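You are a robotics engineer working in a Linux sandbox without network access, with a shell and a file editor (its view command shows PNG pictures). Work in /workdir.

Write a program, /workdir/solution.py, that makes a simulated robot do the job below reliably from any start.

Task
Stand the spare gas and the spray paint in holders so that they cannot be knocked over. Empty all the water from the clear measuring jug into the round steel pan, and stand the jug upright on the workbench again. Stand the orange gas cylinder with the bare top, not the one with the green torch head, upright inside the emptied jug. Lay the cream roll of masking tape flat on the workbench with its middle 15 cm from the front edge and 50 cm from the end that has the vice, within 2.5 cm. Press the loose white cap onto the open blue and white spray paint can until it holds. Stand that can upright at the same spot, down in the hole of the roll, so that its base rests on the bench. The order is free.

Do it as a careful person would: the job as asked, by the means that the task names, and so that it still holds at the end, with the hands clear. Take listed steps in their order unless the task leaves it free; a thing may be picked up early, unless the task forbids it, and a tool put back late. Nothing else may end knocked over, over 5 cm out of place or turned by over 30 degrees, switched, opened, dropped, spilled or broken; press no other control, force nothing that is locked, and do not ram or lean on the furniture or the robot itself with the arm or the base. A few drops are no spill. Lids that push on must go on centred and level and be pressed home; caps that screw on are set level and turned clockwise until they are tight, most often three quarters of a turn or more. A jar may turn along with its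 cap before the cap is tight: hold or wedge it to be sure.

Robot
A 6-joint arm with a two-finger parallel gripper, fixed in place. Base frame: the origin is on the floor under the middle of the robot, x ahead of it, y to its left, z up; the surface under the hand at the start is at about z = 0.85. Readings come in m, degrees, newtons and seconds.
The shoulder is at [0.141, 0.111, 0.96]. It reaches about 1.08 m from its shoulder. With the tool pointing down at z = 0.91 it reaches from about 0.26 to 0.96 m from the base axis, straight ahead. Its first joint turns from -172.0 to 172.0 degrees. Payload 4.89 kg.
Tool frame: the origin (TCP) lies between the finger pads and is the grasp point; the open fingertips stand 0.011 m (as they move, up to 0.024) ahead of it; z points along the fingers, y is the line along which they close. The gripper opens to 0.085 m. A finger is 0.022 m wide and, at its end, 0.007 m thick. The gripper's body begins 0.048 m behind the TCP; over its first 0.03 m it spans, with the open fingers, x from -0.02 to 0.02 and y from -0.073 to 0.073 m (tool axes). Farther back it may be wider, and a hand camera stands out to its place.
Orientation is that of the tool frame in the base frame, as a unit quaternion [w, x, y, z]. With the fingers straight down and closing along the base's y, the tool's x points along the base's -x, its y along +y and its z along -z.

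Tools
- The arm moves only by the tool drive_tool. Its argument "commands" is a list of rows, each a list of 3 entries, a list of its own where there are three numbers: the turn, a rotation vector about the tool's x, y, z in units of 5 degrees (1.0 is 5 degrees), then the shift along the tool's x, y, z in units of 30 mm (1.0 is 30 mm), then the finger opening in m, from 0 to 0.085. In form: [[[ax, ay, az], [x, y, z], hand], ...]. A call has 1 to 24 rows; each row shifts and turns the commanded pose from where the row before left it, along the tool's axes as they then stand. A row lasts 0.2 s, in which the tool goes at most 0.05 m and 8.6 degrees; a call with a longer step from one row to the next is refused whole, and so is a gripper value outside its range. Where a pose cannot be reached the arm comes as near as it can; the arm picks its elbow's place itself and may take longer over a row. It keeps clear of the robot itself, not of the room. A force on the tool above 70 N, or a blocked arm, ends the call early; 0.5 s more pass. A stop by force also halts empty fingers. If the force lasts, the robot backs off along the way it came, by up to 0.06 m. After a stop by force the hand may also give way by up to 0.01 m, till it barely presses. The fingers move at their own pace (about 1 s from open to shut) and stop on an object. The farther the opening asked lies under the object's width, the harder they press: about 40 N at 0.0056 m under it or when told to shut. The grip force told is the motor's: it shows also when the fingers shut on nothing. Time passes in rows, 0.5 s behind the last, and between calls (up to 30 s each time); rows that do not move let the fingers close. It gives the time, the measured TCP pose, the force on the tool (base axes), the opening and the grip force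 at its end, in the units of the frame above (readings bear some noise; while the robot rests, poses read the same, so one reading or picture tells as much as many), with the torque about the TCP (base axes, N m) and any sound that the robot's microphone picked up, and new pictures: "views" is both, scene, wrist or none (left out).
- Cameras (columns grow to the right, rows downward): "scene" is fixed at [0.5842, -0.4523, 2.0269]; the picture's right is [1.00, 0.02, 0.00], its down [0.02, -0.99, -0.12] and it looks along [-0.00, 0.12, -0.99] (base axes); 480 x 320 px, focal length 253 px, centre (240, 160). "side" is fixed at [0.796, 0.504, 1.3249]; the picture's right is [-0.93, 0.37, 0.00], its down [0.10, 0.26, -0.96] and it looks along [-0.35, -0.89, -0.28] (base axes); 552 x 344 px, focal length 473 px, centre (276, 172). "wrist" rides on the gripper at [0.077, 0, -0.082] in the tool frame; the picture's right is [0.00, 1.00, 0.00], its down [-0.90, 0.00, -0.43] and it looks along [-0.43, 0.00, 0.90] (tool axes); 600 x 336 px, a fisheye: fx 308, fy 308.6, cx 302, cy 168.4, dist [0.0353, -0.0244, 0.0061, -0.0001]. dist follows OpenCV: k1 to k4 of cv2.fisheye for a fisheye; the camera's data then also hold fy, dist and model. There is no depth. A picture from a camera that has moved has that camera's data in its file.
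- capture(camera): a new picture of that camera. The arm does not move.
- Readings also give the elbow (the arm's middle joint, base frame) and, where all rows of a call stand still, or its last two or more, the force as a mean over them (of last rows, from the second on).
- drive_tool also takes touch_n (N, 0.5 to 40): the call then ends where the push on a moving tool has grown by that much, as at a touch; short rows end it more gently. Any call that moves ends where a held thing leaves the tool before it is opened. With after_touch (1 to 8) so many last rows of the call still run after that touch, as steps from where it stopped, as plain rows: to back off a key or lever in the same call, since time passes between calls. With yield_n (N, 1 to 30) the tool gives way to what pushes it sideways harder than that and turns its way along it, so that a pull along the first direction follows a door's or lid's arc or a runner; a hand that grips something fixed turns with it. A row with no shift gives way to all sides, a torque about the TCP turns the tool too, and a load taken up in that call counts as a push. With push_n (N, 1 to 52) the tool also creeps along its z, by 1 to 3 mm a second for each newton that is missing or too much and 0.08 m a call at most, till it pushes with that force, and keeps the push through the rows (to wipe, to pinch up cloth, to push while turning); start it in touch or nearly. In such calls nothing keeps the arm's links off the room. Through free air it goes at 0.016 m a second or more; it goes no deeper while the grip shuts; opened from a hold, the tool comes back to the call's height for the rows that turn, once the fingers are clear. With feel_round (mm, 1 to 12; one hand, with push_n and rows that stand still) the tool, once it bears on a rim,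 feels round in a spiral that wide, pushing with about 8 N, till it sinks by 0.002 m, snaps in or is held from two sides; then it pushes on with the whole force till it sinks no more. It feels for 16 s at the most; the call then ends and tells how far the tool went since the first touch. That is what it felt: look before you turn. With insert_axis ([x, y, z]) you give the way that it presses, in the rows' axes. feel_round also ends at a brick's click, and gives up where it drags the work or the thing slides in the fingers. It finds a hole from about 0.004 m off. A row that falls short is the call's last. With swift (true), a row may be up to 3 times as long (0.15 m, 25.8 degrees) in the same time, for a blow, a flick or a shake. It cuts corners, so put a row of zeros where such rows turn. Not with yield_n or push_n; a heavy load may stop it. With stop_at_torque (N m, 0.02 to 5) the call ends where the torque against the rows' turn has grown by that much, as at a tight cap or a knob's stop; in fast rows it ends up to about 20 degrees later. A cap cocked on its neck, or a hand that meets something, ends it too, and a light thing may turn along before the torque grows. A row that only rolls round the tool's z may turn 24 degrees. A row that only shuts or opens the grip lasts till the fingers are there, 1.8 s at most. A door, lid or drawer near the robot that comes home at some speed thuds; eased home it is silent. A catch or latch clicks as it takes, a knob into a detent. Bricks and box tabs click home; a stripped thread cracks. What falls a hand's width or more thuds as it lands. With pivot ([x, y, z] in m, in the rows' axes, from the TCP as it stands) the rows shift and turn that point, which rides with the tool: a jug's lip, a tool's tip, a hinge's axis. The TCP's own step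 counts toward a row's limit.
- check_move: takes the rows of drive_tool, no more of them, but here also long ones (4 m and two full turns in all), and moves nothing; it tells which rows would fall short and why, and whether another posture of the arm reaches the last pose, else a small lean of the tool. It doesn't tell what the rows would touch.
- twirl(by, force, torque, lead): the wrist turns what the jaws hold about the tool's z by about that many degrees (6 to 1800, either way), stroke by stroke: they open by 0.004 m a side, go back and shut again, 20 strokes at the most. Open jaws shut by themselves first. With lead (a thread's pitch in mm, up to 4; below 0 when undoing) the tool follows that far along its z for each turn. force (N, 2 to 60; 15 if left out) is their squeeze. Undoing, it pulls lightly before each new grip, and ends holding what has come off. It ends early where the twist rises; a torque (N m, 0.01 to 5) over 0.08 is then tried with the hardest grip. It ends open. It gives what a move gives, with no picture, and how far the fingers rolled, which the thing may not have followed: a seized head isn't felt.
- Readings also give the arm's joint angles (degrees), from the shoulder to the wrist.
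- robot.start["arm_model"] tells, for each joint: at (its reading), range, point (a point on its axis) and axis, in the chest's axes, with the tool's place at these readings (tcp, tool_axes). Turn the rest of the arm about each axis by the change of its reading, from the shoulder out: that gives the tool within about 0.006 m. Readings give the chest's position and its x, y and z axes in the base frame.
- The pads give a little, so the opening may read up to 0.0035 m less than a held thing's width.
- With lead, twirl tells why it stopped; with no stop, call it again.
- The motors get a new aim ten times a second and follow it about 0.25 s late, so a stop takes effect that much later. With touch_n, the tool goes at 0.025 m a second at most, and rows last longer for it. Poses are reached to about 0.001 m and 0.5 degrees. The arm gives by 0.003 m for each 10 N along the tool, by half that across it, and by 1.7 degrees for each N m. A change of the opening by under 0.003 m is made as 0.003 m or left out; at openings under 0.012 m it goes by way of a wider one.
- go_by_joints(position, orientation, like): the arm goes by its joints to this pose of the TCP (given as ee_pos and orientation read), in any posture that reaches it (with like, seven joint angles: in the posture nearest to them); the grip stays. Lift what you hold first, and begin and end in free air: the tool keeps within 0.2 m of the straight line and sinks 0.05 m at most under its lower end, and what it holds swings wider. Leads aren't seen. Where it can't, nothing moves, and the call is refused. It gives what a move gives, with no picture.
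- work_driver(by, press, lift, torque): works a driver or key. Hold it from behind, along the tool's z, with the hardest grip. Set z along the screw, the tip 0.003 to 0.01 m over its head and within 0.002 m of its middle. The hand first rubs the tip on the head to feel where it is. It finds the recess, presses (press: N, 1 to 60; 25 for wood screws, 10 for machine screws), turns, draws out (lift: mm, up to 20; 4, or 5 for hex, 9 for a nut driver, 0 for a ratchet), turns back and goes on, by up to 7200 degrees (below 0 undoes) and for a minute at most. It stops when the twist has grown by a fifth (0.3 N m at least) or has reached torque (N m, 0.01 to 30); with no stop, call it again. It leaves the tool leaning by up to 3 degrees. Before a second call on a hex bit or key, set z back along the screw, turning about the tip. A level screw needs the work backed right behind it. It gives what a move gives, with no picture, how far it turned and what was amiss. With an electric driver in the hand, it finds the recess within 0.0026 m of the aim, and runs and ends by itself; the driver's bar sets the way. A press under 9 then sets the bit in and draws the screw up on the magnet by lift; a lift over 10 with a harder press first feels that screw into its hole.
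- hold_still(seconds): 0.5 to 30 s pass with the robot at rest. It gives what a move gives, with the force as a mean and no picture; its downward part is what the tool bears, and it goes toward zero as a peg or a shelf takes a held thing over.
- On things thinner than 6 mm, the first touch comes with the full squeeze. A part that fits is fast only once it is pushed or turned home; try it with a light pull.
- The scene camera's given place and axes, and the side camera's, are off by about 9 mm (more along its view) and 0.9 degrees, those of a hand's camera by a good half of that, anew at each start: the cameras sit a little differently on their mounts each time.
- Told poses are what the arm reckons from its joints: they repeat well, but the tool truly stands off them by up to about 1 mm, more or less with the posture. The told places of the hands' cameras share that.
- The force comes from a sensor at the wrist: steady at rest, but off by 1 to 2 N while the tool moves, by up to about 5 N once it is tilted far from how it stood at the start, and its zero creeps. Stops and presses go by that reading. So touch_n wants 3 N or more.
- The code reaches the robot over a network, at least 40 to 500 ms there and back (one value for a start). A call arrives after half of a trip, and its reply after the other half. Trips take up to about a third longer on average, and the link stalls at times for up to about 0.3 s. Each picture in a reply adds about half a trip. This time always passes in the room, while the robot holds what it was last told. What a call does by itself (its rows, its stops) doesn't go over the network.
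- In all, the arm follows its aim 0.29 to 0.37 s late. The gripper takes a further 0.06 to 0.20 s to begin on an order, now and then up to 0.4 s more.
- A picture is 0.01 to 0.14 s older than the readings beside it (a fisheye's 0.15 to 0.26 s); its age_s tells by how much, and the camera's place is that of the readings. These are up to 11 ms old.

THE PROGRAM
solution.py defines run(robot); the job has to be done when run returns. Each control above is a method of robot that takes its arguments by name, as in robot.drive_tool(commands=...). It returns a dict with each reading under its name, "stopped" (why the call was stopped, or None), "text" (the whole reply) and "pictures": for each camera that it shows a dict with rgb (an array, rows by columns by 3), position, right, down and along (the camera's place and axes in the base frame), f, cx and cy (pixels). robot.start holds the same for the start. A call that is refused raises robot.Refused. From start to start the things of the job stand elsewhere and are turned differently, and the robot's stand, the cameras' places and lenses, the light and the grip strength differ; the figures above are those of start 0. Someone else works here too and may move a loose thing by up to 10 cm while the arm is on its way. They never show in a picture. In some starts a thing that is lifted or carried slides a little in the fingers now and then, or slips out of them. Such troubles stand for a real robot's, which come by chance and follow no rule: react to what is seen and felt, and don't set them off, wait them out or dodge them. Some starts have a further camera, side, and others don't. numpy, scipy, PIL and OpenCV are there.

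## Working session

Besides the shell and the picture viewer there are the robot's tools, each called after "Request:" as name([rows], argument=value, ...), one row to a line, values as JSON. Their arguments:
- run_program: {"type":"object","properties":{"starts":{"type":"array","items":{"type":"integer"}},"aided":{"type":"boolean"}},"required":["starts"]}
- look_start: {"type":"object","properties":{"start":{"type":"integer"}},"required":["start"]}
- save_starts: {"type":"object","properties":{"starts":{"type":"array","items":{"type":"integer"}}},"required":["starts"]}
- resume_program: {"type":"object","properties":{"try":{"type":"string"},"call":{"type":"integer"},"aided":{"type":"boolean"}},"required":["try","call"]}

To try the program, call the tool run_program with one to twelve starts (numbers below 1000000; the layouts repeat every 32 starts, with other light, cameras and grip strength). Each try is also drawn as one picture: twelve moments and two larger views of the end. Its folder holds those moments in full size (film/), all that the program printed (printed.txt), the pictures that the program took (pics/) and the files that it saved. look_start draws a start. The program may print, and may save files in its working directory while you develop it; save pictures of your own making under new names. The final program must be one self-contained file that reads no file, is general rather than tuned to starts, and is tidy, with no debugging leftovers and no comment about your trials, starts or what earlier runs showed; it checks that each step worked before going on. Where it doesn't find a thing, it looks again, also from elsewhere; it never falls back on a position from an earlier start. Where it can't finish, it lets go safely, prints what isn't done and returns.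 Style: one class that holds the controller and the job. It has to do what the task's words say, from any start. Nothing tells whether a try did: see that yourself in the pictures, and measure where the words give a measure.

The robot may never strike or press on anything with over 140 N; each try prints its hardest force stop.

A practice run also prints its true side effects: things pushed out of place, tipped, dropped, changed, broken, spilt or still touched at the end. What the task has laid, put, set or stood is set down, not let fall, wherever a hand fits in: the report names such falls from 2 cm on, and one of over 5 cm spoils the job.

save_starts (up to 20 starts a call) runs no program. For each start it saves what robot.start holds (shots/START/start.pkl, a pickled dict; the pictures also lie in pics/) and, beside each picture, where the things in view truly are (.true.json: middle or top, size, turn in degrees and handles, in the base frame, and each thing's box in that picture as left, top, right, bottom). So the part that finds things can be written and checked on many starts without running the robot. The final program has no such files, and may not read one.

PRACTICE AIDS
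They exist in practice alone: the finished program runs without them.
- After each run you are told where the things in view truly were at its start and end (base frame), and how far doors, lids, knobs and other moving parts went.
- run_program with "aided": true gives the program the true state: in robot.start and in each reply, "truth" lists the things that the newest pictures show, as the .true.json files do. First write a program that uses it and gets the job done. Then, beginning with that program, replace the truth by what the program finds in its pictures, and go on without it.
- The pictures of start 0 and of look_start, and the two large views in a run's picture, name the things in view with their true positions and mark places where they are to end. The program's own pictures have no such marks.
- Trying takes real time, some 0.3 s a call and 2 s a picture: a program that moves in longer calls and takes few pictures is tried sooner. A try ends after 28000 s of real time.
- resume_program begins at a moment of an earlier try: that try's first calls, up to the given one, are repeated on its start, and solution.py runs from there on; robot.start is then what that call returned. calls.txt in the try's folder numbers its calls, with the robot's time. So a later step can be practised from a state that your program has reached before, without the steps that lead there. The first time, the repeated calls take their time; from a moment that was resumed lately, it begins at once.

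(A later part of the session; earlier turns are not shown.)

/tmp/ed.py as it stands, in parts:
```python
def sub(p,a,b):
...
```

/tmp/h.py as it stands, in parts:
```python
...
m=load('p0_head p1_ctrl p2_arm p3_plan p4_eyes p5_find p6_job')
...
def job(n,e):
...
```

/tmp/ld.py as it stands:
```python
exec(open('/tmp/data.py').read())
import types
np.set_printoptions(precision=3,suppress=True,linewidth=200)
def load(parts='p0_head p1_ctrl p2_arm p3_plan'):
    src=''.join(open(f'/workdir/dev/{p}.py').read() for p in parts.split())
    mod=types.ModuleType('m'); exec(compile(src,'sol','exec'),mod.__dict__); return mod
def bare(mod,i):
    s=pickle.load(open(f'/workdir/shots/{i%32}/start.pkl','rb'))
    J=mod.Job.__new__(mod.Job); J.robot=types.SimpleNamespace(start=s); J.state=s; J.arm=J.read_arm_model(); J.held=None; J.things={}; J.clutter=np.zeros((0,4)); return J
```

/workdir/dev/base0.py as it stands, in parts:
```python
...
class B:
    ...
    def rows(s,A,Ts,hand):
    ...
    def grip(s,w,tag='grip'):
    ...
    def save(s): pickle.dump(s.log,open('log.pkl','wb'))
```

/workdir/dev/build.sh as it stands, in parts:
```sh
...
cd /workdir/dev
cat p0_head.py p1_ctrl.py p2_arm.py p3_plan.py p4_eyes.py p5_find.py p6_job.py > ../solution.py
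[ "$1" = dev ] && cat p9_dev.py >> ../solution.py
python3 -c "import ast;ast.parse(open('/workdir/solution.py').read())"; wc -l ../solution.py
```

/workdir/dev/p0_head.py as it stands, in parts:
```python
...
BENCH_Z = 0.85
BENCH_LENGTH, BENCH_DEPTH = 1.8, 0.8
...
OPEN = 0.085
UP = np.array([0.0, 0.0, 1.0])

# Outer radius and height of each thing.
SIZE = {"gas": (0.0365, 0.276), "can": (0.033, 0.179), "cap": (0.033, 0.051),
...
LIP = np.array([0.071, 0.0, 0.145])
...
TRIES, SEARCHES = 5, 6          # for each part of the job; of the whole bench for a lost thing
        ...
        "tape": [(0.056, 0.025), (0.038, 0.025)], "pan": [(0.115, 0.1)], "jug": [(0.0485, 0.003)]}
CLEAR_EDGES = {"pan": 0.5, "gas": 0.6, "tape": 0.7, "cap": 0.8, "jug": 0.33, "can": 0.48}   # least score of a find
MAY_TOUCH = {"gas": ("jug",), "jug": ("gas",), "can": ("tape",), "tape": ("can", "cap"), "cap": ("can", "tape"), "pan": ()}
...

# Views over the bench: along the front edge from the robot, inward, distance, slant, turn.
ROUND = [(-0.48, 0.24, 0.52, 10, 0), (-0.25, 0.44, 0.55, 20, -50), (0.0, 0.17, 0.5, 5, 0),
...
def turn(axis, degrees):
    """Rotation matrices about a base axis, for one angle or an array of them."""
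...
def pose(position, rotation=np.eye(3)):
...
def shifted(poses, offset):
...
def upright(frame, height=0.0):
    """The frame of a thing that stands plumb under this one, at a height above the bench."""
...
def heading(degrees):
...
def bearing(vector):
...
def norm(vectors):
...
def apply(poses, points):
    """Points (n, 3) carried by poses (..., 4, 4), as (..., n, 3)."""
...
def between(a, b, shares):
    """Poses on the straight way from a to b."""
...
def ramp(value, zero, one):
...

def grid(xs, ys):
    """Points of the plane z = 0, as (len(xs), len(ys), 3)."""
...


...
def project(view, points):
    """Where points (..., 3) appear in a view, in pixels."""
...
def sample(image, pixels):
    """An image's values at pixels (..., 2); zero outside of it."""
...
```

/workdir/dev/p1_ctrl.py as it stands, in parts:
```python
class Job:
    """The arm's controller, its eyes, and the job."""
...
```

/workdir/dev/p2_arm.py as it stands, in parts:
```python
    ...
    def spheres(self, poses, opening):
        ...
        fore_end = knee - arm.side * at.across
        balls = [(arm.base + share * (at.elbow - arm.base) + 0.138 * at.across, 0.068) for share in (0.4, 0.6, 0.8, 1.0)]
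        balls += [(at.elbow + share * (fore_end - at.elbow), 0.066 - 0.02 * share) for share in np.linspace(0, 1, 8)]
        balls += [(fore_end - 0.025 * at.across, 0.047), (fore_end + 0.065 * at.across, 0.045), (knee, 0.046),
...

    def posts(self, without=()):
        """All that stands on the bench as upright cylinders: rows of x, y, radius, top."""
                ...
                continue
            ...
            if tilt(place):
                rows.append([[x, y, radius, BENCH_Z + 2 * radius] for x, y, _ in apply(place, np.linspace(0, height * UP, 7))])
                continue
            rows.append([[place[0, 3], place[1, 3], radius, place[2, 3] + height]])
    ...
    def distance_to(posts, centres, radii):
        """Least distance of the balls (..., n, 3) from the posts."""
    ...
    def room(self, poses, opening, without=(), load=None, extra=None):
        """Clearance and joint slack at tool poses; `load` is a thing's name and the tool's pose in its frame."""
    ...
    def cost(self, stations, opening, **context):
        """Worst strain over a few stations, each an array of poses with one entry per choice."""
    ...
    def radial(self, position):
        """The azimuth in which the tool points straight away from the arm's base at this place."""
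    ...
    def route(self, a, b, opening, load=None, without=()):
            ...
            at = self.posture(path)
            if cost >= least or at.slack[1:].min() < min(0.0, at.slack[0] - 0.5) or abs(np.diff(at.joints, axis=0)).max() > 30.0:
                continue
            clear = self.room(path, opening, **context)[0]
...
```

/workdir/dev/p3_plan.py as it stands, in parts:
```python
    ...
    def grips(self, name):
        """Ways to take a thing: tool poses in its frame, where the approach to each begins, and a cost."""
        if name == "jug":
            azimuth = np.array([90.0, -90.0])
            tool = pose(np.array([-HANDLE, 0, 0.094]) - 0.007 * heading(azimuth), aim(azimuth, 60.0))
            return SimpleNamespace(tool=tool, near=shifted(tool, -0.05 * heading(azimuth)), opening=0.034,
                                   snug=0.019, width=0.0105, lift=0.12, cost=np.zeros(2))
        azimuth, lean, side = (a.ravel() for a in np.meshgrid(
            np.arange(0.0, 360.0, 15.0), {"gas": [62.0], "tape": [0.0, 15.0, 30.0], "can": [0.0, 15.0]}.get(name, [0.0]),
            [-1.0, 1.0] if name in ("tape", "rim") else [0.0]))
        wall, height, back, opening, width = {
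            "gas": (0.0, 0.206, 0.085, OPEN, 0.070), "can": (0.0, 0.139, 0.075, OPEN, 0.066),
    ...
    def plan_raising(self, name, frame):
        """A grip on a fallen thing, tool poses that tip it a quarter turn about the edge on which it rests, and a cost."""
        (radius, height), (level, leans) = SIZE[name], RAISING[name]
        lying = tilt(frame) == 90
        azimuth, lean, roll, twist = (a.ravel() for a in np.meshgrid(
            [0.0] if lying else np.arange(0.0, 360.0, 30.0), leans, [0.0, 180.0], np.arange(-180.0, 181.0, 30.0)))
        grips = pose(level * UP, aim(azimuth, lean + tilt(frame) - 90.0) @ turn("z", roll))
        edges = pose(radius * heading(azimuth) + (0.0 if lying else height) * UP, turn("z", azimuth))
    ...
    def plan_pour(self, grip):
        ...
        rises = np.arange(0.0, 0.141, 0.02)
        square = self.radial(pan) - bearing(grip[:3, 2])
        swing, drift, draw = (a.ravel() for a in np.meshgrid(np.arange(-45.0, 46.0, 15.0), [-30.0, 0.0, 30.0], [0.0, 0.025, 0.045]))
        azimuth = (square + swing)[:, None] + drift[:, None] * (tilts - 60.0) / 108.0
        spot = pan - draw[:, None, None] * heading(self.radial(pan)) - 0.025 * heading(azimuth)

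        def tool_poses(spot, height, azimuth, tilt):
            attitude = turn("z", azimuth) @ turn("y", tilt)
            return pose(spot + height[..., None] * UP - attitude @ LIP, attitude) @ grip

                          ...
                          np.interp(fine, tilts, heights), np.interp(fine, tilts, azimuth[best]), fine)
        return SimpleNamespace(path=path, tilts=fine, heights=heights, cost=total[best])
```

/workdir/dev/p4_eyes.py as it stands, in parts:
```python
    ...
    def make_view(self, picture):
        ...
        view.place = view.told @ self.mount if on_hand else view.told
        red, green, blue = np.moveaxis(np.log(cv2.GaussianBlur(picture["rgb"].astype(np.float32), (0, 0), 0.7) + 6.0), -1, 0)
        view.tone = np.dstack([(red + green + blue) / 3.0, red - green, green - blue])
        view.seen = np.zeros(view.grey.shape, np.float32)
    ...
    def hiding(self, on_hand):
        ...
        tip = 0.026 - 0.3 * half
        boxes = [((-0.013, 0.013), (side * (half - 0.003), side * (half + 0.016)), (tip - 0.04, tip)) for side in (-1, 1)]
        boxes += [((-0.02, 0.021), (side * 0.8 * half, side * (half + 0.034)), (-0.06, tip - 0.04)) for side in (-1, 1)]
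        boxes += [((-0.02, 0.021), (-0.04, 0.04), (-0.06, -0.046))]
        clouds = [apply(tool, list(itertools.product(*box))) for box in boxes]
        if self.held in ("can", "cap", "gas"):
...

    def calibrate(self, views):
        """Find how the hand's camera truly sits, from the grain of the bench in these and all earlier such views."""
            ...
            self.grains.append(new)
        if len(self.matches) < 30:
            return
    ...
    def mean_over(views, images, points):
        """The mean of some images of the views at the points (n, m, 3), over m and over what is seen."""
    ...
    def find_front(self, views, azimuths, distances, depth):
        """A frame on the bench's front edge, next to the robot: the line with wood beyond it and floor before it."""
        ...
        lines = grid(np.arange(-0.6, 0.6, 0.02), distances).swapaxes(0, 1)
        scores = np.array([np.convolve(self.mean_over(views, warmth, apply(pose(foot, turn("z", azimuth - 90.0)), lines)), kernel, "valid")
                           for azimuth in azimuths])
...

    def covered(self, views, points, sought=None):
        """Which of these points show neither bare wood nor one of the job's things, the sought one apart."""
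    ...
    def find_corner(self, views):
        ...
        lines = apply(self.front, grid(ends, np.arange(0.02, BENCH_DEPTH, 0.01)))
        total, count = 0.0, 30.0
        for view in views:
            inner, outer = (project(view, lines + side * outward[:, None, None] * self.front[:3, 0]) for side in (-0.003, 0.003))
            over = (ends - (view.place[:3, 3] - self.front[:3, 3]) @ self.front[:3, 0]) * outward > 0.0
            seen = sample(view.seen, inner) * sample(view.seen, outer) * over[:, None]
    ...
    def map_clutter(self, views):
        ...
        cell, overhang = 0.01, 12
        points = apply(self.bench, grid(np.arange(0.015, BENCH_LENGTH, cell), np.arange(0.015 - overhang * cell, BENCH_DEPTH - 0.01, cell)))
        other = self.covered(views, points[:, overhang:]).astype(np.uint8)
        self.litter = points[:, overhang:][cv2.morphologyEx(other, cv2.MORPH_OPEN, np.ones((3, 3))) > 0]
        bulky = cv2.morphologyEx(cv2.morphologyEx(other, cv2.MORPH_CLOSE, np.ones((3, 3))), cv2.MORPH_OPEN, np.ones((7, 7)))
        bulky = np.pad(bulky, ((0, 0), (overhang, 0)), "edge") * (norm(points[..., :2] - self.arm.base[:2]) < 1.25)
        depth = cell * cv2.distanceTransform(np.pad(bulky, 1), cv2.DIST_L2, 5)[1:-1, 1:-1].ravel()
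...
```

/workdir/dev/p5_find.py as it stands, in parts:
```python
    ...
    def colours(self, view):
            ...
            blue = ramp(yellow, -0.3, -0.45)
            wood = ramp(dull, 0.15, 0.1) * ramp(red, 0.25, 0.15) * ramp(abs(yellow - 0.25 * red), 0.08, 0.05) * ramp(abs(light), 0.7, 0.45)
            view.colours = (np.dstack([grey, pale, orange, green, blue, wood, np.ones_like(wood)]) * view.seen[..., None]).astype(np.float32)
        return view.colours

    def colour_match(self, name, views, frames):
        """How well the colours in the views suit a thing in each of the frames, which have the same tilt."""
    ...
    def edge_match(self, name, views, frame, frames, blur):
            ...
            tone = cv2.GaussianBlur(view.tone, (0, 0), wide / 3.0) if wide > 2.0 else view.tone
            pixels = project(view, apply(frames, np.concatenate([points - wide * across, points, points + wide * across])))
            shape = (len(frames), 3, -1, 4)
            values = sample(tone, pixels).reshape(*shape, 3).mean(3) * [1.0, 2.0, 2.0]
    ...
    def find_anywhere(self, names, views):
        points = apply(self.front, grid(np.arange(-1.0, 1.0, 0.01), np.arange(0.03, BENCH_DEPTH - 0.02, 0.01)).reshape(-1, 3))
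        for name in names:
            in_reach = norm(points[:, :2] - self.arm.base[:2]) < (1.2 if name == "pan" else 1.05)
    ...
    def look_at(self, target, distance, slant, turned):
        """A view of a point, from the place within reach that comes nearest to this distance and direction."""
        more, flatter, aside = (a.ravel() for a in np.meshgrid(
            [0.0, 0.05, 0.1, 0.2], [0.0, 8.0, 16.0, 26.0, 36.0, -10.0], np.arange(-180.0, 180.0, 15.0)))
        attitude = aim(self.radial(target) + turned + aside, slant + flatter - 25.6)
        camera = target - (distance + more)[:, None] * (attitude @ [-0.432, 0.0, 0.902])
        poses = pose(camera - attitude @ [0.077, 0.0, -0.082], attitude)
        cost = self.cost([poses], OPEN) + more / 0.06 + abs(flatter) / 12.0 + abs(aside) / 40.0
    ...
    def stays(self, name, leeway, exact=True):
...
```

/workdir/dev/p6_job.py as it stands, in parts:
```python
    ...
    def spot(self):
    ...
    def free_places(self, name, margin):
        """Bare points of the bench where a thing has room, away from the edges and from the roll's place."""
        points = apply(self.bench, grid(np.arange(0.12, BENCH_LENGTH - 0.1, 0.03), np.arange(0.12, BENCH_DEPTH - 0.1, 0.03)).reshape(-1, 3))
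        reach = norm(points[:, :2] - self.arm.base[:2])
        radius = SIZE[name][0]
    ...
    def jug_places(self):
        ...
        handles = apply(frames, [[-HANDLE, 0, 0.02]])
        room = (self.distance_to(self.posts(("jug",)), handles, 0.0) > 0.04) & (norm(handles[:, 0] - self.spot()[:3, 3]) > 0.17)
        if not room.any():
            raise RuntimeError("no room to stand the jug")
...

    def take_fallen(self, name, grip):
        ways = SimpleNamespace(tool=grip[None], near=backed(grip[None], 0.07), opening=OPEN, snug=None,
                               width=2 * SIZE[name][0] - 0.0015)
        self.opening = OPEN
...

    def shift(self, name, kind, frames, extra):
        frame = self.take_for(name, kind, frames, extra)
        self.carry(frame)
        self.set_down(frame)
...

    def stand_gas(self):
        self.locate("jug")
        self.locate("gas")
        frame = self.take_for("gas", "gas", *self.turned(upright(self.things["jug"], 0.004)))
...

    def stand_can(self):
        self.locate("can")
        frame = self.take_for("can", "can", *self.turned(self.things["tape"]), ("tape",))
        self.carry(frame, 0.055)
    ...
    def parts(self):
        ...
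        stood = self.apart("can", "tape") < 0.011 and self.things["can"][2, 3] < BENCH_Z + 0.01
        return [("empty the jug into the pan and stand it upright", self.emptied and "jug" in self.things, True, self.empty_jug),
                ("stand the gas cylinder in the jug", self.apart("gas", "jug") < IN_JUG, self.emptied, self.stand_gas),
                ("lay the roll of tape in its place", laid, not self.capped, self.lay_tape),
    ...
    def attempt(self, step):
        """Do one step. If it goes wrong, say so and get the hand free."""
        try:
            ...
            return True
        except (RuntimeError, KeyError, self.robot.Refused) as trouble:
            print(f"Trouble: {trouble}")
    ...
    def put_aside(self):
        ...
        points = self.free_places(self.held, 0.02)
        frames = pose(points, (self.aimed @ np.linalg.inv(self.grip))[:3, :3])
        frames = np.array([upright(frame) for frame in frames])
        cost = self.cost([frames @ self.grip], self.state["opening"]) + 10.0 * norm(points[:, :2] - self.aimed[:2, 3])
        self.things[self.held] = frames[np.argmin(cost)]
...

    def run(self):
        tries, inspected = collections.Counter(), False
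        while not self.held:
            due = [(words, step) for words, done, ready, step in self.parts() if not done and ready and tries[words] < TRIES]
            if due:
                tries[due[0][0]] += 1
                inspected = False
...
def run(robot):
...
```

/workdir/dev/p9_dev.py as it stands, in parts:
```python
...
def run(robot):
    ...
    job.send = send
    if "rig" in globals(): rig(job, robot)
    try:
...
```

```bash
cd /workdir; cat > /tmp/e6.py <<'E'
exec(open('/tmp/ed.py').read())
P='p0_head.py'
between(P,'CLEAR_EDGES = ','# Views over the bench','''
# The least edge score of a find, and which things may stand in or on which.
CLEAR_EDGES = {"pan": 0.5, "gas": 0.6, "tape": 0.7, "cap": 0.8, "jug": 0.33, "can": 0.48}
MAY_TOUCH = {"gas": ("jug",), "jug": ("gas",), "can": ("tape",), "tape": ("can", "cap"), "cap": ("can", "tape"),
             "pan": ()}

# Where a fallen thing is gripped, as it would stand: the height, and leans of the tool.
RAISING = {"gas": (0.21, (52.0, 62.0, 74.0)), "can": (0.13, (35.0, 45.0, 58.0, 72.0)),
           "cap": (0.026, (35.0, 45.0, 58.0))}

''')
sub(P,'''def grid(xs, ys):''','''def choices(*values):
    """Every combination of the values, as one array for each of the lists."""
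    return [array.ravel() for array in np.meshgrid(*values)]


def grid(xs, ys):''')
P='p2_arm.py'
sub(P,"""        balls = [(arm.base + share * (at.elbow - arm.base) + 0.138 * at.across, 0.068) for share in (0.4, 0.6, 0.8, 1.0)]
""","""        shoulder = arm.base + 0.138 * at.across
        balls = [(shoulder + share * (at.elbow - arm.base), 0.068) for share in (0.4, 0.6, 0.8, 1.0)]
""")
sub(P,"""                rows.append([[x, y, radius, BENCH_Z + 2 * radius] for x, y, _ in apply(place, np.linspace(0, height * UP, 7))])
""","""                axis = apply(place, np.linspace(0, height * UP, 7))
                rows.append([[x, y, radius, BENCH_Z + 2 * radius] for x, y, _ in axis])
""")
sub(P,"""            if cost >= least or at.slack[1:].min() < min(0.0, at.slack[0] - 0.5) or abs(np.diff(at.joints, axis=0)).max() > 30.0:
""","""            flips = abs(np.diff(at.joints, axis=0)).max() > 30.0
            if cost >= least or flips or at.slack[1:].min() < min(0.0, at.slack[0] - 0.5):
""")
P='p3_plan.py'
between(P,"        azimuth, lean, side = ","        wall, height, back",'''        leans = {"gas": [62.0], "tape": [0.0, 15.0, 30.0], "can": [0.0, 15.0]}.get(name, [0.0])
        sides = [-1.0, 1.0] if name in ("tape", "rim") else [0.0]
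        azimuth, lean, side = choices(np.arange(0.0, 360.0, 15.0), leans, sides)
''')
sub(P,'''"""Ways to take a thing: tool poses in its frame, where the approach to each begins, and a cost."""''',
'''"""Ways to take a thing: tool poses in its frame, where the approach to each begins, and a cost.

        "jug" is the jug by its handle, "rim" the jug by its wall. `snug` is a narrower opening for the last bit.
        """''')
sub(P,'''"""A grip on a fallen thing, tool poses that tip it a quarter turn about the edge on which it rests, and a cost."""''',
'''"""A grip on a fallen thing, tool poses that tip it a quarter turn about its lower edge, and their cost."""''')
between(P,"        azimuth, lean, roll, twist = ","        grips = pose(level",'''        azimuth, lean, roll, twist = choices([0.0] if lying else np.arange(0.0, 360.0, 30.0), leans, [0.0, 180.0],
                                             np.arange(-180.0, 181.0, 30.0))
''')
between(P,"        square = self.radial(pan)","        spot = pan",'''        straight = self.radial(pan) - bearing(grip[:3, 2])
        swing, drift, draw = choices(np.arange(-45.0, 46.0, 15.0), [-30.0, 0.0, 30.0], [0.0, 0.025, 0.045])
        azimuth = (straight + swing)[:, None] + drift[:, None] * (tilts - 60.0) / tilts[-1]
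''')
sub(P,'''        def tool_poses(spot, height, azimuth, tilt):
            attitude = turn("z", azimuth) @ turn("y", tilt)
            return pose(spot + height[..., None] * UP - attitude @ LIP, attitude) @ grip''','''        def tool_poses(under_lip, height, toward, tipped):
            attitude = turn("z", toward) @ turn("y", tipped)
            return pose(under_lip + height[..., None] * UP - attitude @ LIP, attitude) @ grip''')
sub(P,"tilts=fine, heights=heights, cost","tilts=fine, cost")
P='p4_eyes.py'
sub(P,"""        red, green, blue = np.moveaxis(np.log(cv2.GaussianBlur(picture["rgb"].astype(np.float32), (0, 0), 0.7) + 6.0), -1, 0)
""","""        smooth = cv2.GaussianBlur(picture["rgb"].astype(np.float32), (0, 0), 0.7)
        red, green, blue = np.moveaxis(np.log(smooth + 6.0), -1, 0)
""")
between(P,"        boxes = [((-0.013","        clouds = [apply",'''        boxes = [((-0.02, 0.021), (-0.04, 0.04), (-0.06, -0.046))]
        for side in (-1, 1):
            boxes += [((-0.013, 0.013), (side * (half - 0.003), side * (half + 0.016)), (tip - 0.04, tip)),
                      ((-0.02, 0.021), (side * 0.8 * half, side * (half + 0.034)), (-0.06, tip - 0.04))]
''')
between(P,"    def calibrate(","        if len(self.matches) < 30:",'''    def match_grain(self, view):
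        """Pair the marks that a view shows on the bench with the same marks in earlier views."""
        plane = apply(self.front, grid(np.arange(-0.8, 0.8, 0.0013), np.arange(0.0, BENCH_DEPTH, 0.0013)))
        pixels = project(view, plane)
        steep = (view.place[2, 3] - BENCH_Z) / norm(plane - view.place[:3, 3]) > 0.55
        mask = cv2.erode(((sample(view.seen, pixels) > 0.99) & steep).astype(np.uint8), np.ones((9, 9)))
        points, marks = cv2.SIFT_create(contrastThreshold=0.008).detectAndCompute(sample(view.grey, pixels), mask)
        if len(points) < 2:
            return
        at = sample(plane.astype(np.float32), np.array([point.pt for point in points]))
        rays = (at - view.place[:3, 3]) @ view.place[:3, :3]
        for old in self.grains:
            same = [(best.queryIdx, best.trainIdx) for best, second in cv2.BFMatcher().knnMatch(marks, old.marks, k=2)
                    if best.distance < 0.75 * second.distance and norm(at[best.queryIdx] - old.at[best.trainIdx]) < 0.03]
            self.matches += [((view.told, old.told), (rays[a], old.rays[b])) for a, b in same[::1 + len(same) // 150]]
        self.grains.append(SimpleNamespace(told=view.told, marks=marks, at=at, rays=rays))

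    def calibrate(self, views):
        """Find how the hand's camera truly sits, from the grain of the bench in these and all earlier such views."""
        for view in views:
            self.match_grain(view)
''')
sub(P,"""            same = [(best.queryIdx, best.trainIdx) for best, second in cv2.BFMatcher().knnMatch(marks, old.marks, k=2)
                    if best.distance < 0.75 * second.distance and norm(at[best.queryIdx] - old.at[best.trainIdx]) < 0.03]
""","""            alike = [(best.queryIdx, best.trainIdx) for best, second in cv2.BFMatcher().knnMatch(marks, old.marks, k=2)
                     if best.distance < 0.75 * second.distance]
            same = [(a, b) for a, b in alike if norm(at[a] - old.at[b]) < 0.03]
""")
between(P,"        scores = np.array([np.convolve","    def covered(",'''        frames = pose(foot, turn("z", azimuths - 90.0))
        scores = np.array([np.convolve(self.mean_over(views, warmth, apply(frame, lines)), kernel, "valid")
                           for frame in frames])
        which, where = np.unravel_index(np.argmax(scores), scores.shape)
        return shifted(frames[which], distances[where + len(kernel) // 2] * heading(azimuths[which]))

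''')
sub(P,"""        total, count = 0.0, 30.0
        for view in views:
            inner, outer = (project(view, lines + side * outward[:, None, None] * self.front[:3, 0]) for side in (-0.003, 0.003))
""","""        across = 0.003 * outward[:, None, None] * self.front[:3, 0]
        total, count = 0.0, 30.0
        for view in views:
            inner, outer = project(view, lines - across), project(view, lines + across)
""")
sub(P,"""        points = apply(self.bench, grid(np.arange(0.015, BENCH_LENGTH, cell), np.arange(0.015 - overhang * cell, BENCH_DEPTH - 0.01, cell)))
""","""        points = apply(self.bench, grid(np.arange(0.015, BENCH_LENGTH, cell),
                                        np.arange(0.015 - overhang * cell, BENCH_DEPTH - 0.01, cell)))
""")
sub(P,"""        bulky = cv2.morphologyEx(cv2.morphologyEx(other, cv2.MORPH_CLOSE, np.ones((3, 3))), cv2.MORPH_OPEN, np.ones((7, 7)))
""","""        joined = cv2.morphologyEx(other, cv2.MORPH_CLOSE, np.ones((3, 3)))
        bulky = cv2.morphologyEx(joined, cv2.MORPH_OPEN, np.ones((7, 7)))
""")
P='p5_find.py'
between(P,"            wood = ramp(dull","        return view.colours",'''            wood = ramp(dull, 0.15, 0.1) * ramp(red, 0.25, 0.15) * ramp(abs(yellow - 0.25 * red), 0.08, 0.05)
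            wood *= ramp(abs(light), 0.7, 0.45)
            layers = np.dstack([grey, pale, orange, green, blue, wood, np.ones_like(wood)])
            view.colours = (layers * view.seen[..., None]).astype(np.float32)
''')
sub(P,"""            pixels = project(view, apply(frames, np.concatenate([points - wide * across, points, points + wide * across])))
""","""            probes = np.concatenate([points - wide * across, points, points + wide * across])
            pixels = project(view, apply(frames, probes))
""")
sub(P,"""        points = apply(self.front, grid(np.arange(-1.0, 1.0, 0.01), np.arange(0.03, BENCH_DEPTH - 0.02, 0.01)).reshape(-1, 3))
""","""        \"\"\"Look for things all over the bench within reach.\"\"\"
        plane = grid(np.arange(-1.0, 1.0, 0.01), np.arange(0.03, BENCH_DEPTH - 0.02, 0.01))
        points = apply(self.front, plane.reshape(-1, 3))
""")
between(P,"        more, flatter, aside = ","        attitude = aim",'''        more, flatter, aside = choices([0.0, 0.05, 0.1, 0.2], [0.0, 8.0, 16.0, 26.0, 36.0, -10.0],
                                       np.arange(-180.0, 180.0, 15.0))
''')
sub(P,"slant + flatter - 25.6)","slant + flatter - CAMERA_SLANT)")
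sub(P,"(attitude @ [-0.432, 0.0, 0.902])","(attitude @ turn(\"y\", -CAMERA_SLANT) @ UP)")
sub(P,"attitude @ [0.077, 0.0, -0.082]","attitude @ CAMERA")
sub('p0_head.py',"UP = np.array([0.0, 0.0, 1.0])\n","UP = np.array([0.0, 0.0, 1.0])\nCAMERA, CAMERA_SLANT = np.array([0.077, 0.0, -0.082]), 25.6     # the hand's camera in the tool frame\n")
P='p6_job.py'
between(P,"        points = apply(self.bench, grid(np.arange(0.12","        reach = norm(points",'''        plane = grid(np.arange(0.12, BENCH_LENGTH - 0.1, 0.03), np.arange(0.12, BENCH_DEPTH - 0.1, 0.03))
        points = apply(self.bench, plane.reshape(-1, 3))
''')
between(P,"        room = (self.distance_to","        if not room.any()",'''        room = self.distance_to(self.posts(("jug",)), handles, 0.0) > 0.04
        room &= norm(handles[:, 0] - self.spot()[:3, 3]) > 0.17
''')
sub(P,'''        return [("empty the jug into the pan and stand it upright", self.emptied and "jug" in self.things, True, self.empty_jug),
''','''        emptied = self.emptied and "jug" in self.things
        return [("empty the jug into the pan and stand it upright", emptied, True, self.empty_jug),
''')
sub(P,'''            due = [(words, step) for words, done, ready, step in self.parts() if not done and ready and tries[words] < TRIES]
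''','''            due = [(words, step) for words, done, ready, step in self.parts()
                   if ready and not done and tries[words] < TRIES]
''')
sub(P,"except (RuntimeError, KeyError, self.robot.Refused) as trouble:","except (RuntimeError, LookupError, ValueError, self.robot.Refused) as trouble:")
sub(P,'''"""Do one step. If it goes wrong, say so and get the hand free."""''','''"""Do one step and tell whether it went well; print what went wrong."""''')
sub(P,'''    def take_fallen(self, name, grip):
''','''    def take_fallen(self, name, grip):
        """Grip a fallen thing with the tool at this pose in its frame."""
''')
sub(P,'''    def shift(self, name, kind, frames, extra):
''','''    def shift(self, name, kind, frames, extra):
        """Move a thing into one of these frames."""
''')
sub(P,'''    def stand_gas(self):
''','''    def stand_gas(self):
        """Lower the cylinder into the emptied jug."""
''')
sub(P,'''    def stand_can(self):
''','''    def stand_can(self):
        """Lower the can into the hole of the roll."""
''')
sub(P,'''    def run(self):
''','''    def run(self):
        """Do each part that doesn't hold yet, look over the result, and tell how it stands."""
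''')
sub(P,'''        frames = pose(points, (self.aimed @ np.linalg.inv(self.grip))[:3, :3])
        frames = np.array([upright(frame) for frame in frames])
''','''        frames = pose(points, upright(self.aimed @ np.linalg.inv(self.grip))[:3, :3])
''')
sub('p9_dev.py',"    if \"rig\" in globals()","""    approach0 = job.approach
    def approach(name, kind, further):
        i = approach0(name, kind, further)
        if name == "jug":
            keep = job.things[name]; print("      jugstays", kind, job.stays(name, 0.02, exact=False)); job.things[name] = keep
        return i
    job.approach = approach
    if \"rig\" in globals()""")
sub('p9_lay.py',"(a.ravel() for a in np.meshgrid(","(choices(")
E
python3 /tmp/e6.py; dev/build.sh final; awk 'length>120{print FNR": "$0}' solution.py; python3 /tmp/b0.py 2>/dev/null | tail -3; python3 - <<'E'
import ast,re
src=open('/workdir/solution.py').read(); t=ast.parse(src)
names=[n.name for n in ast.walk(t) if isinstance(n,ast.FunctionDef)]+[x.id for n in t.body if isinstance(n,ast.Assign) for tt in n.targets for x in ast.walk(tt) if isinstance(x,ast.Name)]
print([n for n in names if len(re.findall(r'\b'+n+r'\b',src))<2])
attrs=set(re.findall(r'self\.(\w+)',src)); print([a for a in attrs if len(re.findall(r'\b'+a+r'\b',src))<3 and a not in names])
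E
dev/build.sh dev
```

```text
1401 ../solution.py
 [0.13 0.13 0.78 0.   0.   0.03 0.   0.   0.06 0.   0.   0.   0.   0.  ]
 [0.13 0.13 0.21 0.   0.   0.02 0.   0.   0.06 0.   0.   0.   0.   0.  ]
 [0.07 0.13 1.07 1.54 0.   0.06 0.   0.   0.06 0.   0.   0.   0.   0.  ]]
['__init__']
[]
1465 ../solution.py
```

Request:
run_program(starts=[200,201,202,203,204,205,206,207,208,209,210,211], aided=true)

```text
start 200: the program ran to its end; ended at 466 s after 179 calls; force stops 0; side effects: none; picture: runs/020_start200/film.png
truly, at the start (base frame, m): measuring jug middle [0.586, -0.199, 0.922], turned -29.0 degrees; quench pan middle [0.634, -0.776, 0.9], turned 15.0 degrees; workbench top top [0.778, -0.353, 0.85], turned -135.0 degrees; gas cylinder middle [0.642, 0.016, 0.988], turned 92.0 degrees; masking tape middle [0.347, -0.404, 0.862], turned 72.0 degrees; spray can middle [0.453, -0.508, 0.939], turned 123.0 degrees; lid middle [0.177, -0.488, 0.876], turned -135.0 degrees
truly, at the end (base frame, m): measuring jug middle [0.599, -0.233, 0.922], turned -101.0 degrees; quench pan middle [0.634, -0.776, 0.9], turned 15.0 degrees; workbench top top [0.778, -0.353, 0.85], turned -135.0 degrees; gas cylinder middle [0.603, -0.219, 0.992], turned 76.0 degrees; masking tape middle [0.319, -0.459, 0.862], turned 89.0 degrees; spray can middle [0.32, -0.459, 0.939], turned 124.0 degrees; brazed steel bracket middle [0.795, -0.413, 0.94], turned -135.0 degrees; lid middle [0.32, -0.459, 1.023], turned -118.0 degrees; welding magnet middle [0.816, -0.409, 0.925], turned -135.0 degrees
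truly, parts that move: vice jaw slides from 0 (shut) to 80 (open) mm: 0 at the start, 0 to 0 on the way, 0 at the end; vice screw bar turns from 0 (shut) to 200 (open) degrees: 0 at the start, 0 to 0 on the way, 0 at the end

start 201: the program ran to its end; ended at 469 s after 155 calls; force stops 0; side effects: none; picture: runs/020_start201/film.png
truly, at the start (base frame, m): measuring jug middle [0.58, -0.219, 0.922], turned -115.0 degrees; quench pan middle [0.68, -0.73, 0.9], turned 87.0 degrees; workbench top top [0.884, -0.389, 0.85], turned -135.0 degrees; gas cylinder middle [0.833, -0.247, 0.988], turned 68.0 degrees; masking tape middle [0.32, -0.801, 0.862], turned -56.0 degrees; spray can middle [0.651, -0.46, 0.939], turned 140.0 degrees; lid middle [0.283, -0.523, 0.876], turned -135.0 degrees; vice jaw middle [0.099, -0.622, 0.92], slid to 0.0 (shut 0.0, open 0.08); vice screw bar middle [0.046, -0.569, 0.896], turned to 0.0 degrees (shut 0.0, open 200.0)
truly, at the end (base frame, m): measuring jug middle [0.631, -0.239, 0.922], turned -139.0 degrees; quench pan middle [0.68, -0.73, 0.9], turned 87.0 degrees; workbench top top [0.884, -0.389, 0.85], turned -135.0 degrees; gas cylinder middle [0.642, -0.231, 0.992], turned 82.0 degrees; masking tape middle [0.426, -0.492, 0.862], turned -42.0 degrees; spray can middle [0.423, -0.492, 0.939], turned 125.0 degrees; lid middle [0.423, -0.492, 1.023], turned -120.0 degrees
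truly, parts that move: vice jaw slides from 0 (shut) to 80 (open) mm: 0 at the start, 0 to 0 on the way, 0 at the end; vice screw bar turns from 0 (shut) to 200 (open) degrees: 0 at the start, 0 to 0 on the way, 0 at the end

start 202: the program ran to its end; ended at 576 s after 245 calls; force stops 0; side effects: none; picture: runs/020_start202/film.png
truly, at the start (base frame, m): measuring jug middle [0.518, -0.308, 0.922], turned -130.0 degrees; quench pan middle [0.552, -0.58, 0.9], turned -135.0 degrees; workbench top top [0.778, -0.353, 0.85], turned -135.0 degrees; gas cylinder middle [0.699, -0.254, 0.988], turned 72.0 degrees; masking tape middle [0.427, -0.752, 0.862], turned 107.0 degrees; spray can middle [0.395, -0.225, 0.939], turned 37.0 degrees
truly, at the end (base frame, m): measuring jug middle [0.513, -0.316, 0.922], turned -102.0 degrees; quench pan middle [0.552, -0.58, 0.9], turned -135.0 degrees; workbench top top [0.778, -0.353, 0.85], turned -135.0 degrees; gas cylinder middle [0.517, -0.304, 0.992], turned 57.0 degrees; masking tape middle [0.317, -0.457, 0.862], turned 76.0 degrees; spray can middle [0.318, -0.456, 0.939], turned 22.0 degrees; brazed steel bracket middle [0.795, -0.413, 0.94], turned -135.0 degrees
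truly, parts that move: vice jaw slides from 0 (shut) to 80 (open) mm: 0 at the start, 0 to 0 on the way, 0 at the end; vice screw bar turns from 0 (shut) to 200 (open) degrees: 0 at the start, 0 to 0 on the way, 0 at the end

start 203: the program ran to its end; ended at 465 s after 168 calls; force stops 0; side effects: none; picture: runs/020_start203/film.png
truly, at the start (base frame, m): measuring jug middle [0.653, -0.21, 0.922], turned -116.0 degrees; quench pan middle [0.563, -0.721, 0.9], turned -147.0 degrees; workbench top top [0.849, -0.354, 0.85], turned -135.0 degrees; gas cylinder middle [0.696, -0.009, 0.988], turned 23.0 degrees; masking tape middle [0.271, -0.684, 0.862], turned 148.0 degrees; spray can middle [0.49, -0.363, 0.939], turned 128.0 degrees; vice jaw middle [0.063, -0.587, 0.92], slid to 0.0 (shut 0.0, open 0.08); lid middle [0.247, -0.488, 0.876], turned -135.0 degrees; vice screw bar middle [0.01, -0.534, 0.896], turned to 0.0 degrees (shut 0.0, open 200.0)
truly, at the end (base frame, m): measuring jug middle [0.64, -0.208, 0.922], turned -140.0 degrees; quench pan middle [0.563, -0.721, 0.9], turned -147.0 degrees; workbench top top [0.849, -0.354, 0.85], turned -135.0 degrees; gas cylinder middle [0.655, -0.199, 0.992], turned 8.0 degrees; masking tape middle [0.389, -0.458, 0.862], turned -122.0 degrees; spray can middle [0.387, -0.456, 0.939], turned 128.0 degrees; lid middle [0.387, -0.456, 1.023], turned -120.0 degrees
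truly, parts that move: vice jaw slides from 0 (shut) to 80 (open) mm: 0 at the start, 0 to 0 on the way, 0 at the end; vice screw bar turns from 0 (shut) to 200 (open) degrees: 0 at the start, 0 to 0 on the way, 0 at the end

start 204: the program ran to its end; ended at 425 s after 159 calls; force stops 0; side effects: none; picture: runs/020_start204/film.png
truly, at the start (base frame, m): measuring jug middle [0.62, -0.23, 0.922], turned 84.0 degrees; quench pan middle [0.534, -0.705, 0.9], turned -131.0 degrees; workbench top top [0.813, -0.318, 0.85], turned -135.0 degrees; gas cylinder middle [0.77, -0.045, 0.988], turned 5.0 degrees; masking tape middle [0.272, -0.788, 0.862], turned 155.0 degrees; spray can middle [0.431, -0.313, 0.939], turned 33.0 degrees; vice jaw middle [0.028, -0.551, 0.92], slid to 0.0 (shut 0.0, open 0.08); lid middle [0.212, -0.453, 0.876], turned -135.0 degrees; vice screw bar middle [-0.025, -0.498, 0.896], turned to 0.0 degrees (shut 0.0, open 200.0)
truly, at the end (base frame, m): measuring jug middle [0.621, -0.236, 0.922], turned 53.0 degrees; quench pan middle [0.534, -0.705, 0.9], turned -131.0 degrees; workbench top top [0.813, -0.318, 0.85], turned -135.0 degrees; gas cylinder middle [0.616, -0.249, 0.992], turned -6.0 degrees; masking tape middle [0.354, -0.425, 0.862], turned -165.0 degrees; spray can middle [0.356, -0.423, 0.939], turned 33.0 degrees; lid middle [0.356, -0.423, 1.023], turned -119.0 degrees; brazed steel bracket middle [0.831, -0.377, 0.94], turned -135.0 degrees; welding magnet middle [0.851, -0.373, 0.925], turned -135.0 degrees; fire brick middle [0.82, -0.379, 0.882], turned -156.0 degrees
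truly, parts that move: vice jaw slides from 0 (shut) to 80 (open) mm: 0 at the start, 0 to 0 on the way, 0 at the end; vice screw bar turns from 0 (shut) to 200 (open) degrees: 0 at the start, 0 to 0 on the way, 0 at the end

start 205: the program ran to its end; ended at 3 s after 10 calls; force stops 0; side effects: none; picture: runs/020_start205/film.png
truly, at the start (base frame, m): measuring jug middle [0.577, -0.235, 0.922], turned 180.0 degrees; quench pan middle [0.738, -0.72, 0.9], turned 154.0 degrees; workbench top top [0.884, -0.389, 0.85], turned -135.0 degrees; gas cylinder middle [0.734, -0.11, 0.988], turned 96.0 degrees; masking tape middle [0.434, -0.835, 0.862], turned 50.0 degrees; spray can middle [0.469, -0.364, 0.939], turned 103.0 degrees
truly, at the end (base frame, m): measuring jug middle [0.577, -0.235, 0.922], turned 180.0 degrees; quench pan middle [0.738, -0.72, 0.9], turned 154.0 degrees; workbench top top [0.884, -0.389, 0.85], turned -135.0 degrees; gas cylinder middle [0.734, -0.11, 0.988], turned 96.0 degrees; masking tape middle [0.434, -0.835, 0.862], turned 50.0 degrees; spray can middle [0.469, -0.364, 0.939], turned 103.0 degrees

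start 206: the program ran to its end; ended at 454 s after 177 calls; force stops 0; side effects: none; picture: runs/020_start206/film.png
truly, at the start (base frame, m): measuring jug middle [0.574, -0.225, 0.922], turned -106.0 degrees; quench pan middle [0.605, -0.773, 0.9], turned 138.0 degrees; workbench top top [0.849, -0.353, 0.85], turned -135.0 degrees; gas cylinder middle [0.703, -0.014, 0.988], turned 173.0 degrees; masking tape middle [0.305, -0.75, 0.862], turned -52.0 degrees; spray can middle [0.361, -0.327, 0.939], turned -125.0 degrees
truly, at the end (base frame, m): measuring jug middle [0.618, -0.231, 0.922], turned -141.0 degrees; quench pan middle [0.605, -0.773, 0.9], turned 138.0 degrees; workbench top top [0.849, -0.353, 0.85], turned -135.0 degrees; gas cylinder middle [0.635, -0.223, 0.992], turned 159.0 degrees; masking tape middle [0.389, -0.46, 0.862], turned -51.0 degrees; spray can middle [0.391, -0.46, 0.939], turned -124.0 degrees; lid middle [0.391, -0.46, 1.023], turned -119.0 degrees; brazed steel bracket middle [0.866, -0.412, 0.94], turned -135.0 degrees; welding magnet middle [0.886, -0.408, 0.925], turned -135.0 degrees
truly, parts that move: vice jaw slides from 0 (shut) to 80 (open) mm: 0 at the start, 0 to 0 on the way, 0 at the end; vice screw bar turns from 0 (shut) to 200 (open) degrees: 0 at the start, 0 to 0 on the way, 0 at the end

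start 207: the program ran to its end; ended at 398 s after 156 calls; force stops 0; side effects: none; picture: runs/020_start207/film.png
truly, at the start (base frame, m): measuring jug middle [0.635, -0.187, 0.922], turned 41.0 degrees; quench pan middle [0.771, -0.758, 0.9], turned 145.0 degrees; workbench top top [0.919, -0.353, 0.85], turned -135.0 degrees; gas cylinder middle [0.882, -0.13, 0.988], turned 51.0 degrees; masking tape middle [0.474, -0.751, 0.862], turned -146.0 degrees; spray can middle [0.574, -0.351, 0.939], turned -125.0 degrees
truly, at the end (base frame, m): measuring jug middle [0.672, -0.205, 0.922], turned 61.0 degrees; quench pan middle [0.771, -0.758, 0.9], turned 145.0 degrees; workbench top top [0.919, -0.353, 0.85], turned -135.0 degrees; gas cylinder middle [0.663, -0.219, 0.992], turned 53.0 degrees; masking tape middle [0.463, -0.461, 0.862], turned -102.0 degrees; spray can middle [0.465, -0.461, 0.939], turned -107.0 degrees; lid middle [0.465, -0.461, 1.023], turned -118.0 degrees
truly, parts that move: vice jaw slides from 0 (shut) to 80 (open) mm: 0 at the start, 0 to 0 on the way, 0 at the end; vice screw bar turns from 0 (shut) to 200 (open) degrees: 0 at the start, 0 to 0 on the way, 0 at the end

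start 208: the program ran to its end; ended at 426 s after 157 calls; force stops 0; side effects: none; picture: runs/020_start208/film.png
truly, at the start (base frame, m): measuring jug middle [0.569, -0.188, 0.922], turned 75.0 degrees; quench pan middle [0.7, -0.795, 0.9], turned -37.0 degrees; workbench top top [0.849, -0.354, 0.85], turned -135.0 degrees; gas cylinder middle [0.718, -0.288, 0.988], turned -36.0 degrees; masking tape middle [0.437, -0.479, 0.862], turned -28.0 degrees; spray can middle [0.387, -0.284, 0.939], turned -136.0 degrees; lid middle [0.247, -0.488, 0.876], turned -135.0 degrees
truly, at the end (base frame, m): measuring jug middle [0.598, -0.204, 0.922], turned 61.0 degrees; quench pan middle [0.7, -0.795, 0.9], turned -37.0 degrees; workbench top top [0.849, -0.354, 0.85], turned -135.0 degrees; gas cylinder middle [0.59, -0.219, 0.992], turned -81.0 degrees; masking tape middle [0.393, -0.457, 0.862], turned -58.0 degrees; spray can middle [0.394, -0.456, 0.939], turned -135.0 degrees; lid middle [0.394, -0.456, 1.023], turned -120.0 degrees
truly, parts that move: vice jaw slides from 0 (shut) to 80 (open) mm: 0 at the start, 0 to 0 on the way, 0 at the end; vice screw bar turns from 0 (shut) to 200 (open) degrees: 0 at the start, 0 to 0 on the way, 0 at the end

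start 209: the program ran to its end; ended at 412 s after 154 calls; force stops 0; side effects: none; picture: runs/020_start209/film.png
truly, at the start (base frame, m): measuring jug middle [0.546, 0.238, 0.922], turned -82.0 degrees; quench pan middle [0.897, 0.019, 0.9], turned -78.0 degrees; workbench top top [0.7, 0.4, 0.85], turned -90.0 degrees; gas cylinder middle [0.466, 0.435, 0.988], turned -93.0 degrees; masking tape middle [0.617, -0.225, 0.862], turned -82.0 degrees; spray can middle [0.358, 0.344, 0.939], turned 140.0 degrees; vice jaw middle [0.31, -0.32, 0.92], slid to 0.0 (shut 0.0, open 0.08); lid middle [0.37, -0.12, 0.876], turned -90.0 degrees; vice screw bar middle [0.235, -0.32, 0.896], turned to 0.0 degrees (shut 0.0, open 200.0)
truly, at the end (base frame, m): measuring jug middle [0.547, 0.271, 0.922], turned -41.0 degrees; quench pan middle [0.897, 0.019, 0.9], turned -78.0 degrees; workbench top top [0.7, 0.4, 0.85], turned -90.0 degrees; gas cylinder middle [0.54, 0.281, 0.992], turned -78.0 degrees; masking tape middle [0.451, 0.001, 0.862], turned -67.0 degrees; spray can middle [0.452, 0.003, 0.939], turned 112.0 degrees; lid middle [0.452, 0.003, 1.023], turned -73.0 degrees; brazed steel bracket middle [0.754, 0.371, 0.94], turned -90.0 degrees; welding magnet middle [0.766, 0.388, 0.925], turned -90.0 degrees; fire brick middle [0.748, 0.362, 0.882], turned -111.0 degrees
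truly, parts that move: vice jaw slides from 0 (shut) to 80 (open) mm: 0 at the start, 0 to 0 on the way, 0 at the end; vice screw bar turns from 0 (shut) to 200 (open) degrees: 0 at the start, 0 to 0 on the way, 0 at the end

start 210: the program ran to its end; ended at 467 s after 172 calls; force stops 0; side effects: none; picture: runs/020_start210/film.png
truly, at the start (base frame, m): measuring jug middle [0.679, -0.193, 0.922], turned -68.0 degrees; quench pan middle [0.708, -0.781, 0.9], turned 154.0 degrees; workbench top top [0.884, -0.389, 0.85], turned -135.0 degrees; gas cylinder middle [0.812, -0.101, 0.988], turned -40.0 degrees; masking tape middle [0.211, -0.788, 0.862], turned -71.0 degrees; spray can middle [0.496, -0.386, 0.939], turned -24.0 degrees; lid middle [0.283, -0.523, 0.876], turned -135.0 degrees; vice jaw middle [0.099, -0.622, 0.92], slid to 0.0 (shut 0.0, open 0.08); vice screw bar middle [0.046, -0.569, 0.896], turned to 0.0 degrees (shut 0.0, open 200.0)
truly, at the end (base frame, m): measuring jug middle [0.681, -0.204, 0.922], turned -119.0 degrees; quench pan middle [0.708, -0.781, 0.9], turned 154.0 degrees; workbench top top [0.884, -0.389, 0.85], turned -135.0 degrees; gas cylinder middle [0.691, -0.189, 0.992], turned -40.0 degrees; masking tape middle [0.427, -0.495, 0.862], turned -102.0 degrees; spray can middle [0.427, -0.494, 0.939], turned -24.0 degrees
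truly, parts that move: vice jaw slides from 0 (shut) to 80 (open) mm: 0 at the start, 0 to 0 on the way, 0 at the end; vice screw bar turns from 0 (shut) to 200 (open) degrees: 0 at the start, 0 to 0 on the way, 0 at the end

start 211: the program ran to its end; ended at 447 s after 175 calls; force stops 0; side effects: none; picture: runs/020_start211/film.png
truly, at the start (base frame, m): measuring jug middle [0.604, -0.066, 0.922], turned 55.0 degrees; quench pan middle [0.68, -0.698, 0.9], turned -10.0 degrees; workbench top top [0.813, -0.318, 0.85], turned -135.0 degrees; gas cylinder middle [0.707, -0.154, 0.988], turned 142.0 degrees; masking tape middle [0.219, -0.604, 0.862], turned 137.0 degrees; spray can middle [0.435, -0.32, 0.939], turned 93.0 degrees
truly, at the end (base frame, m): measuring jug middle [0.722, 0.001, 0.922], turned 78.0 degrees; quench pan middle [0.68, -0.698, 0.9], turned -10.0 degrees; workbench top top [0.813, -0.318, 0.85], turned -135.0 degrees; gas cylinder middle [0.718, -0.017, 0.992], turned 142.0 degrees; masking tape middle [0.354, -0.426, 0.862], turned 93.0 degrees; spray can middle [0.354, -0.424, 0.939], turned 94.0 degrees
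truly, parts that move: vice jaw slides from 0 (shut) to 80 (open) mm: 0 at the start, 0 to 0 on the way, 0 at the end; vice screw bar turns from 0 (shut) to 200 (open) degrees: 0 at the start, 0 to 0 on the way, 0 at the end
```

```bash
cd /workdir; python3 /tmp/rep.py 020 8; cat runs/020_start205/out.txt; grep -h jugstays runs/020*/out.txt | sort | uniq -c; grep -h "stays/approach.* jug " runs/020*/out.txt | cut -c1-130
```

```text
== 020_start200 ['6.7', '6.4', '1.7', '4.5'] 9 cpu 62
     [17] 118.3 stays/approach/take jug NOT FOUND
== 020_start201 ['5.9', '7.0', '1.3', '4.5'] 1 cpu 59
     [14] 87.8 stays/approach/take jug NOT FOUND
== 020_start202 ['7.1', '6.5', '1.8']  cpu 100
     [17] 111.0 stays/approach/take jug NOT FOUND
     SLIP cap 383.1 [ 0.177 -0.488  1.017] ['follow', 'travel', 'carry', 'press_cap', 'attempt', 'run']
     383.1 ['heard: thud'] [0.4, -0.1, -0.6]
     Trouble: the cap slipped out of the fingers
     [40] 390.9 locate cap NOT FOUND
     [46] 419.5 look_round/locate cap NOT FOUND
     [52] 448.1 look_round/locate cap NOT FOUND
     [58] 474.6 look_round/locate cap NOT FOUND
== 020_start203 ['7.5', '5.5', '1.5', '1.3', '1.2', '4.9'] 4 cpu 63
     [14] 84.9 stays/approach/take jug NOT FOUND
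== 020_start204 ['6.4', '7.1', '2.1', '3.7'] 7 cpu 67
     [14] 84.3 stays/approach/take jug NOT FOUND
== 020_start205 []  things.
     Trouble: the camera can't be brought to a place
     Trouble: the camera can't be brought to a place
     Trouble: the camera can't be brought to a place
     Trouble: the camera can't be brought to a place
     Trouble: the camera can't be brought to a place
     Not done: find the bench and its things.
== 020_start206 ['6.8', '6.1', '1.2', '4.9'] 0 cpu 55
     [14] 77.7 stays/approach/take jug [0.5822, -0.2178, 0.85] e0.47 c0.79 err 8.6 yaw 51
     [17] 116.3 stays/approach/take jug NOT FOUND
== 020_start207 ['6.8', '6.5', '1.7', '4.5'] 8 cpu 69
     [14] 78.4 stays/approach/take jug NOT FOUND
== 020_start208 ['7.2', '7.2', '2.3', '4.4'] 4 cpu 54
     [14] 78.1 stays/approach/take jug NOT FOUND
== 020_start209 ['6.4', '6.8', '1.3', '4.7'] 7 cpu 65
     [14] 85.5 stays/approach/take jug NOT FOUND
== 020_start210 ['7.0', '6.5', '1.9', '4.8'] 2 cpu 66
     [14] 79.5 stays/approach/take jug [0.6807, -0.1803, 0.85] e0.61 c0.79 err 7.7 yaw 53
     [17] 121.2 stays/approach/take jug NOT FOUND
== 020_start211 ['6.1', '5.3', '0.7', '5.1'] 6 cpu 70
     [7] 18.7 look_round/survey jug NOT FOUND
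     [20] 110.3 stays/approach/take jug [0.6082, -0.1665, 0.85] e0.37 c0.26 err 88.8 yaw -130
Trouble: the camera can't be brought to a place
Trouble: the camera can't be brought to a place
Trouble: the camera can't be brought to a place
Trouble: the camera can't be brought to a place
Trouble: the camera can't be brought to a place
Not done: find the bench and its things.
     11       jugstays jug False
      4       jugstays rim True
   [14] 75.7 stays/approach/take jug [0.5749, -0.1932, 0.85] e0.61 c0.67 err 3.1 yaw 0
   [17] 118.3 stays/approach/take jug NOT FOUND
   [14] 87.8 stays/approach/take jug NOT FOUND
   [14] 68.5 stays/approach/take jug [0.5301, -0.2935, 0.85] e0.75 c0.61 err 3.4 yaw 0
   [17] 111.0 stays/approach/take jug NOT FOUND
   [14] 84.9 stays/approach/take jug NOT FOUND
   [14] 84.3 stays/approach/take jug NOT FOUND
   [14] 77.7 stays/approach/take jug [0.5822, -0.2178, 0.85] e0.47 c0.79 err 8.6 yaw 51
   [17] 116.3 stays/approach/take jug NOT FOUND
   [14] 78.4 stays/approach/take jug NOT FOUND
   [14] 78.1 stays/approach/take jug NOT FOUND
   [14] 85.5 stays/approach/take jug NOT FOUND
   [14] 79.5 stays/approach/take jug [0.6807, -0.1803, 0.85] e0.61 c0.79 err 7.7 yaw 53
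   [17] 121.2 stays/approach/take jug NOT FOUND
   [20] 110.3 stays/approach/take jug [0.6082, -0.1665, 0.85] e0.37 c0.26 err 88.8 yaw -130
```

```bash
cd /workdir; cat > /tmp/a6.py <<'E'
exec(open('/tmp/h.py').read())
from PIL import Image
L=pickle.load(open('runs/020_start205/log.pkl','rb'))
s=pickle.load(open("/workdir/shots/13/start.pkl",'rb')); J=m.Job(types.SimpleNamespace(start=s))
V=[view(J,e) for e in L[:2]]
F=J.find_front(V, np.arange(-180.0, 180.0, 3.0), np.arange(-0.03, 0.85, 0.01), 0.15); print(F[:3,3],m.bearing(F[:3,1]))
for v in V:
    F=J.find_front([v], np.arange(-180.0, 180.0, 3.0), np.arange(-0.03, 0.85, 0.01), 0.15); print(F[:3,3],m.bearing(F[:3,1]))
a,b=[e['pic']['rgb'] for e in L[:2]]; print(a.shape,b.shape)
W=np.zeros((max(a.shape[0],b.shape[0]),a.shape[1]+b.shape[1],3),np.uint8); W[:a.shape[0],:a.shape[1]]=a; W[:b.shape[0],a.shape[1]:]=b
Image.fromarray(W).save('v/m0.png')
E
python3 /tmp/a6.py
```

```text
[-0.498 -0.405  0.85 ] -144.0
[ 0.424 -0.328  0.85 ] -41.99999999999999
[ 0.307 -0.275  0.85 ] -47.999999999999986
(320, 480, 3) (336, 600, 3)
```

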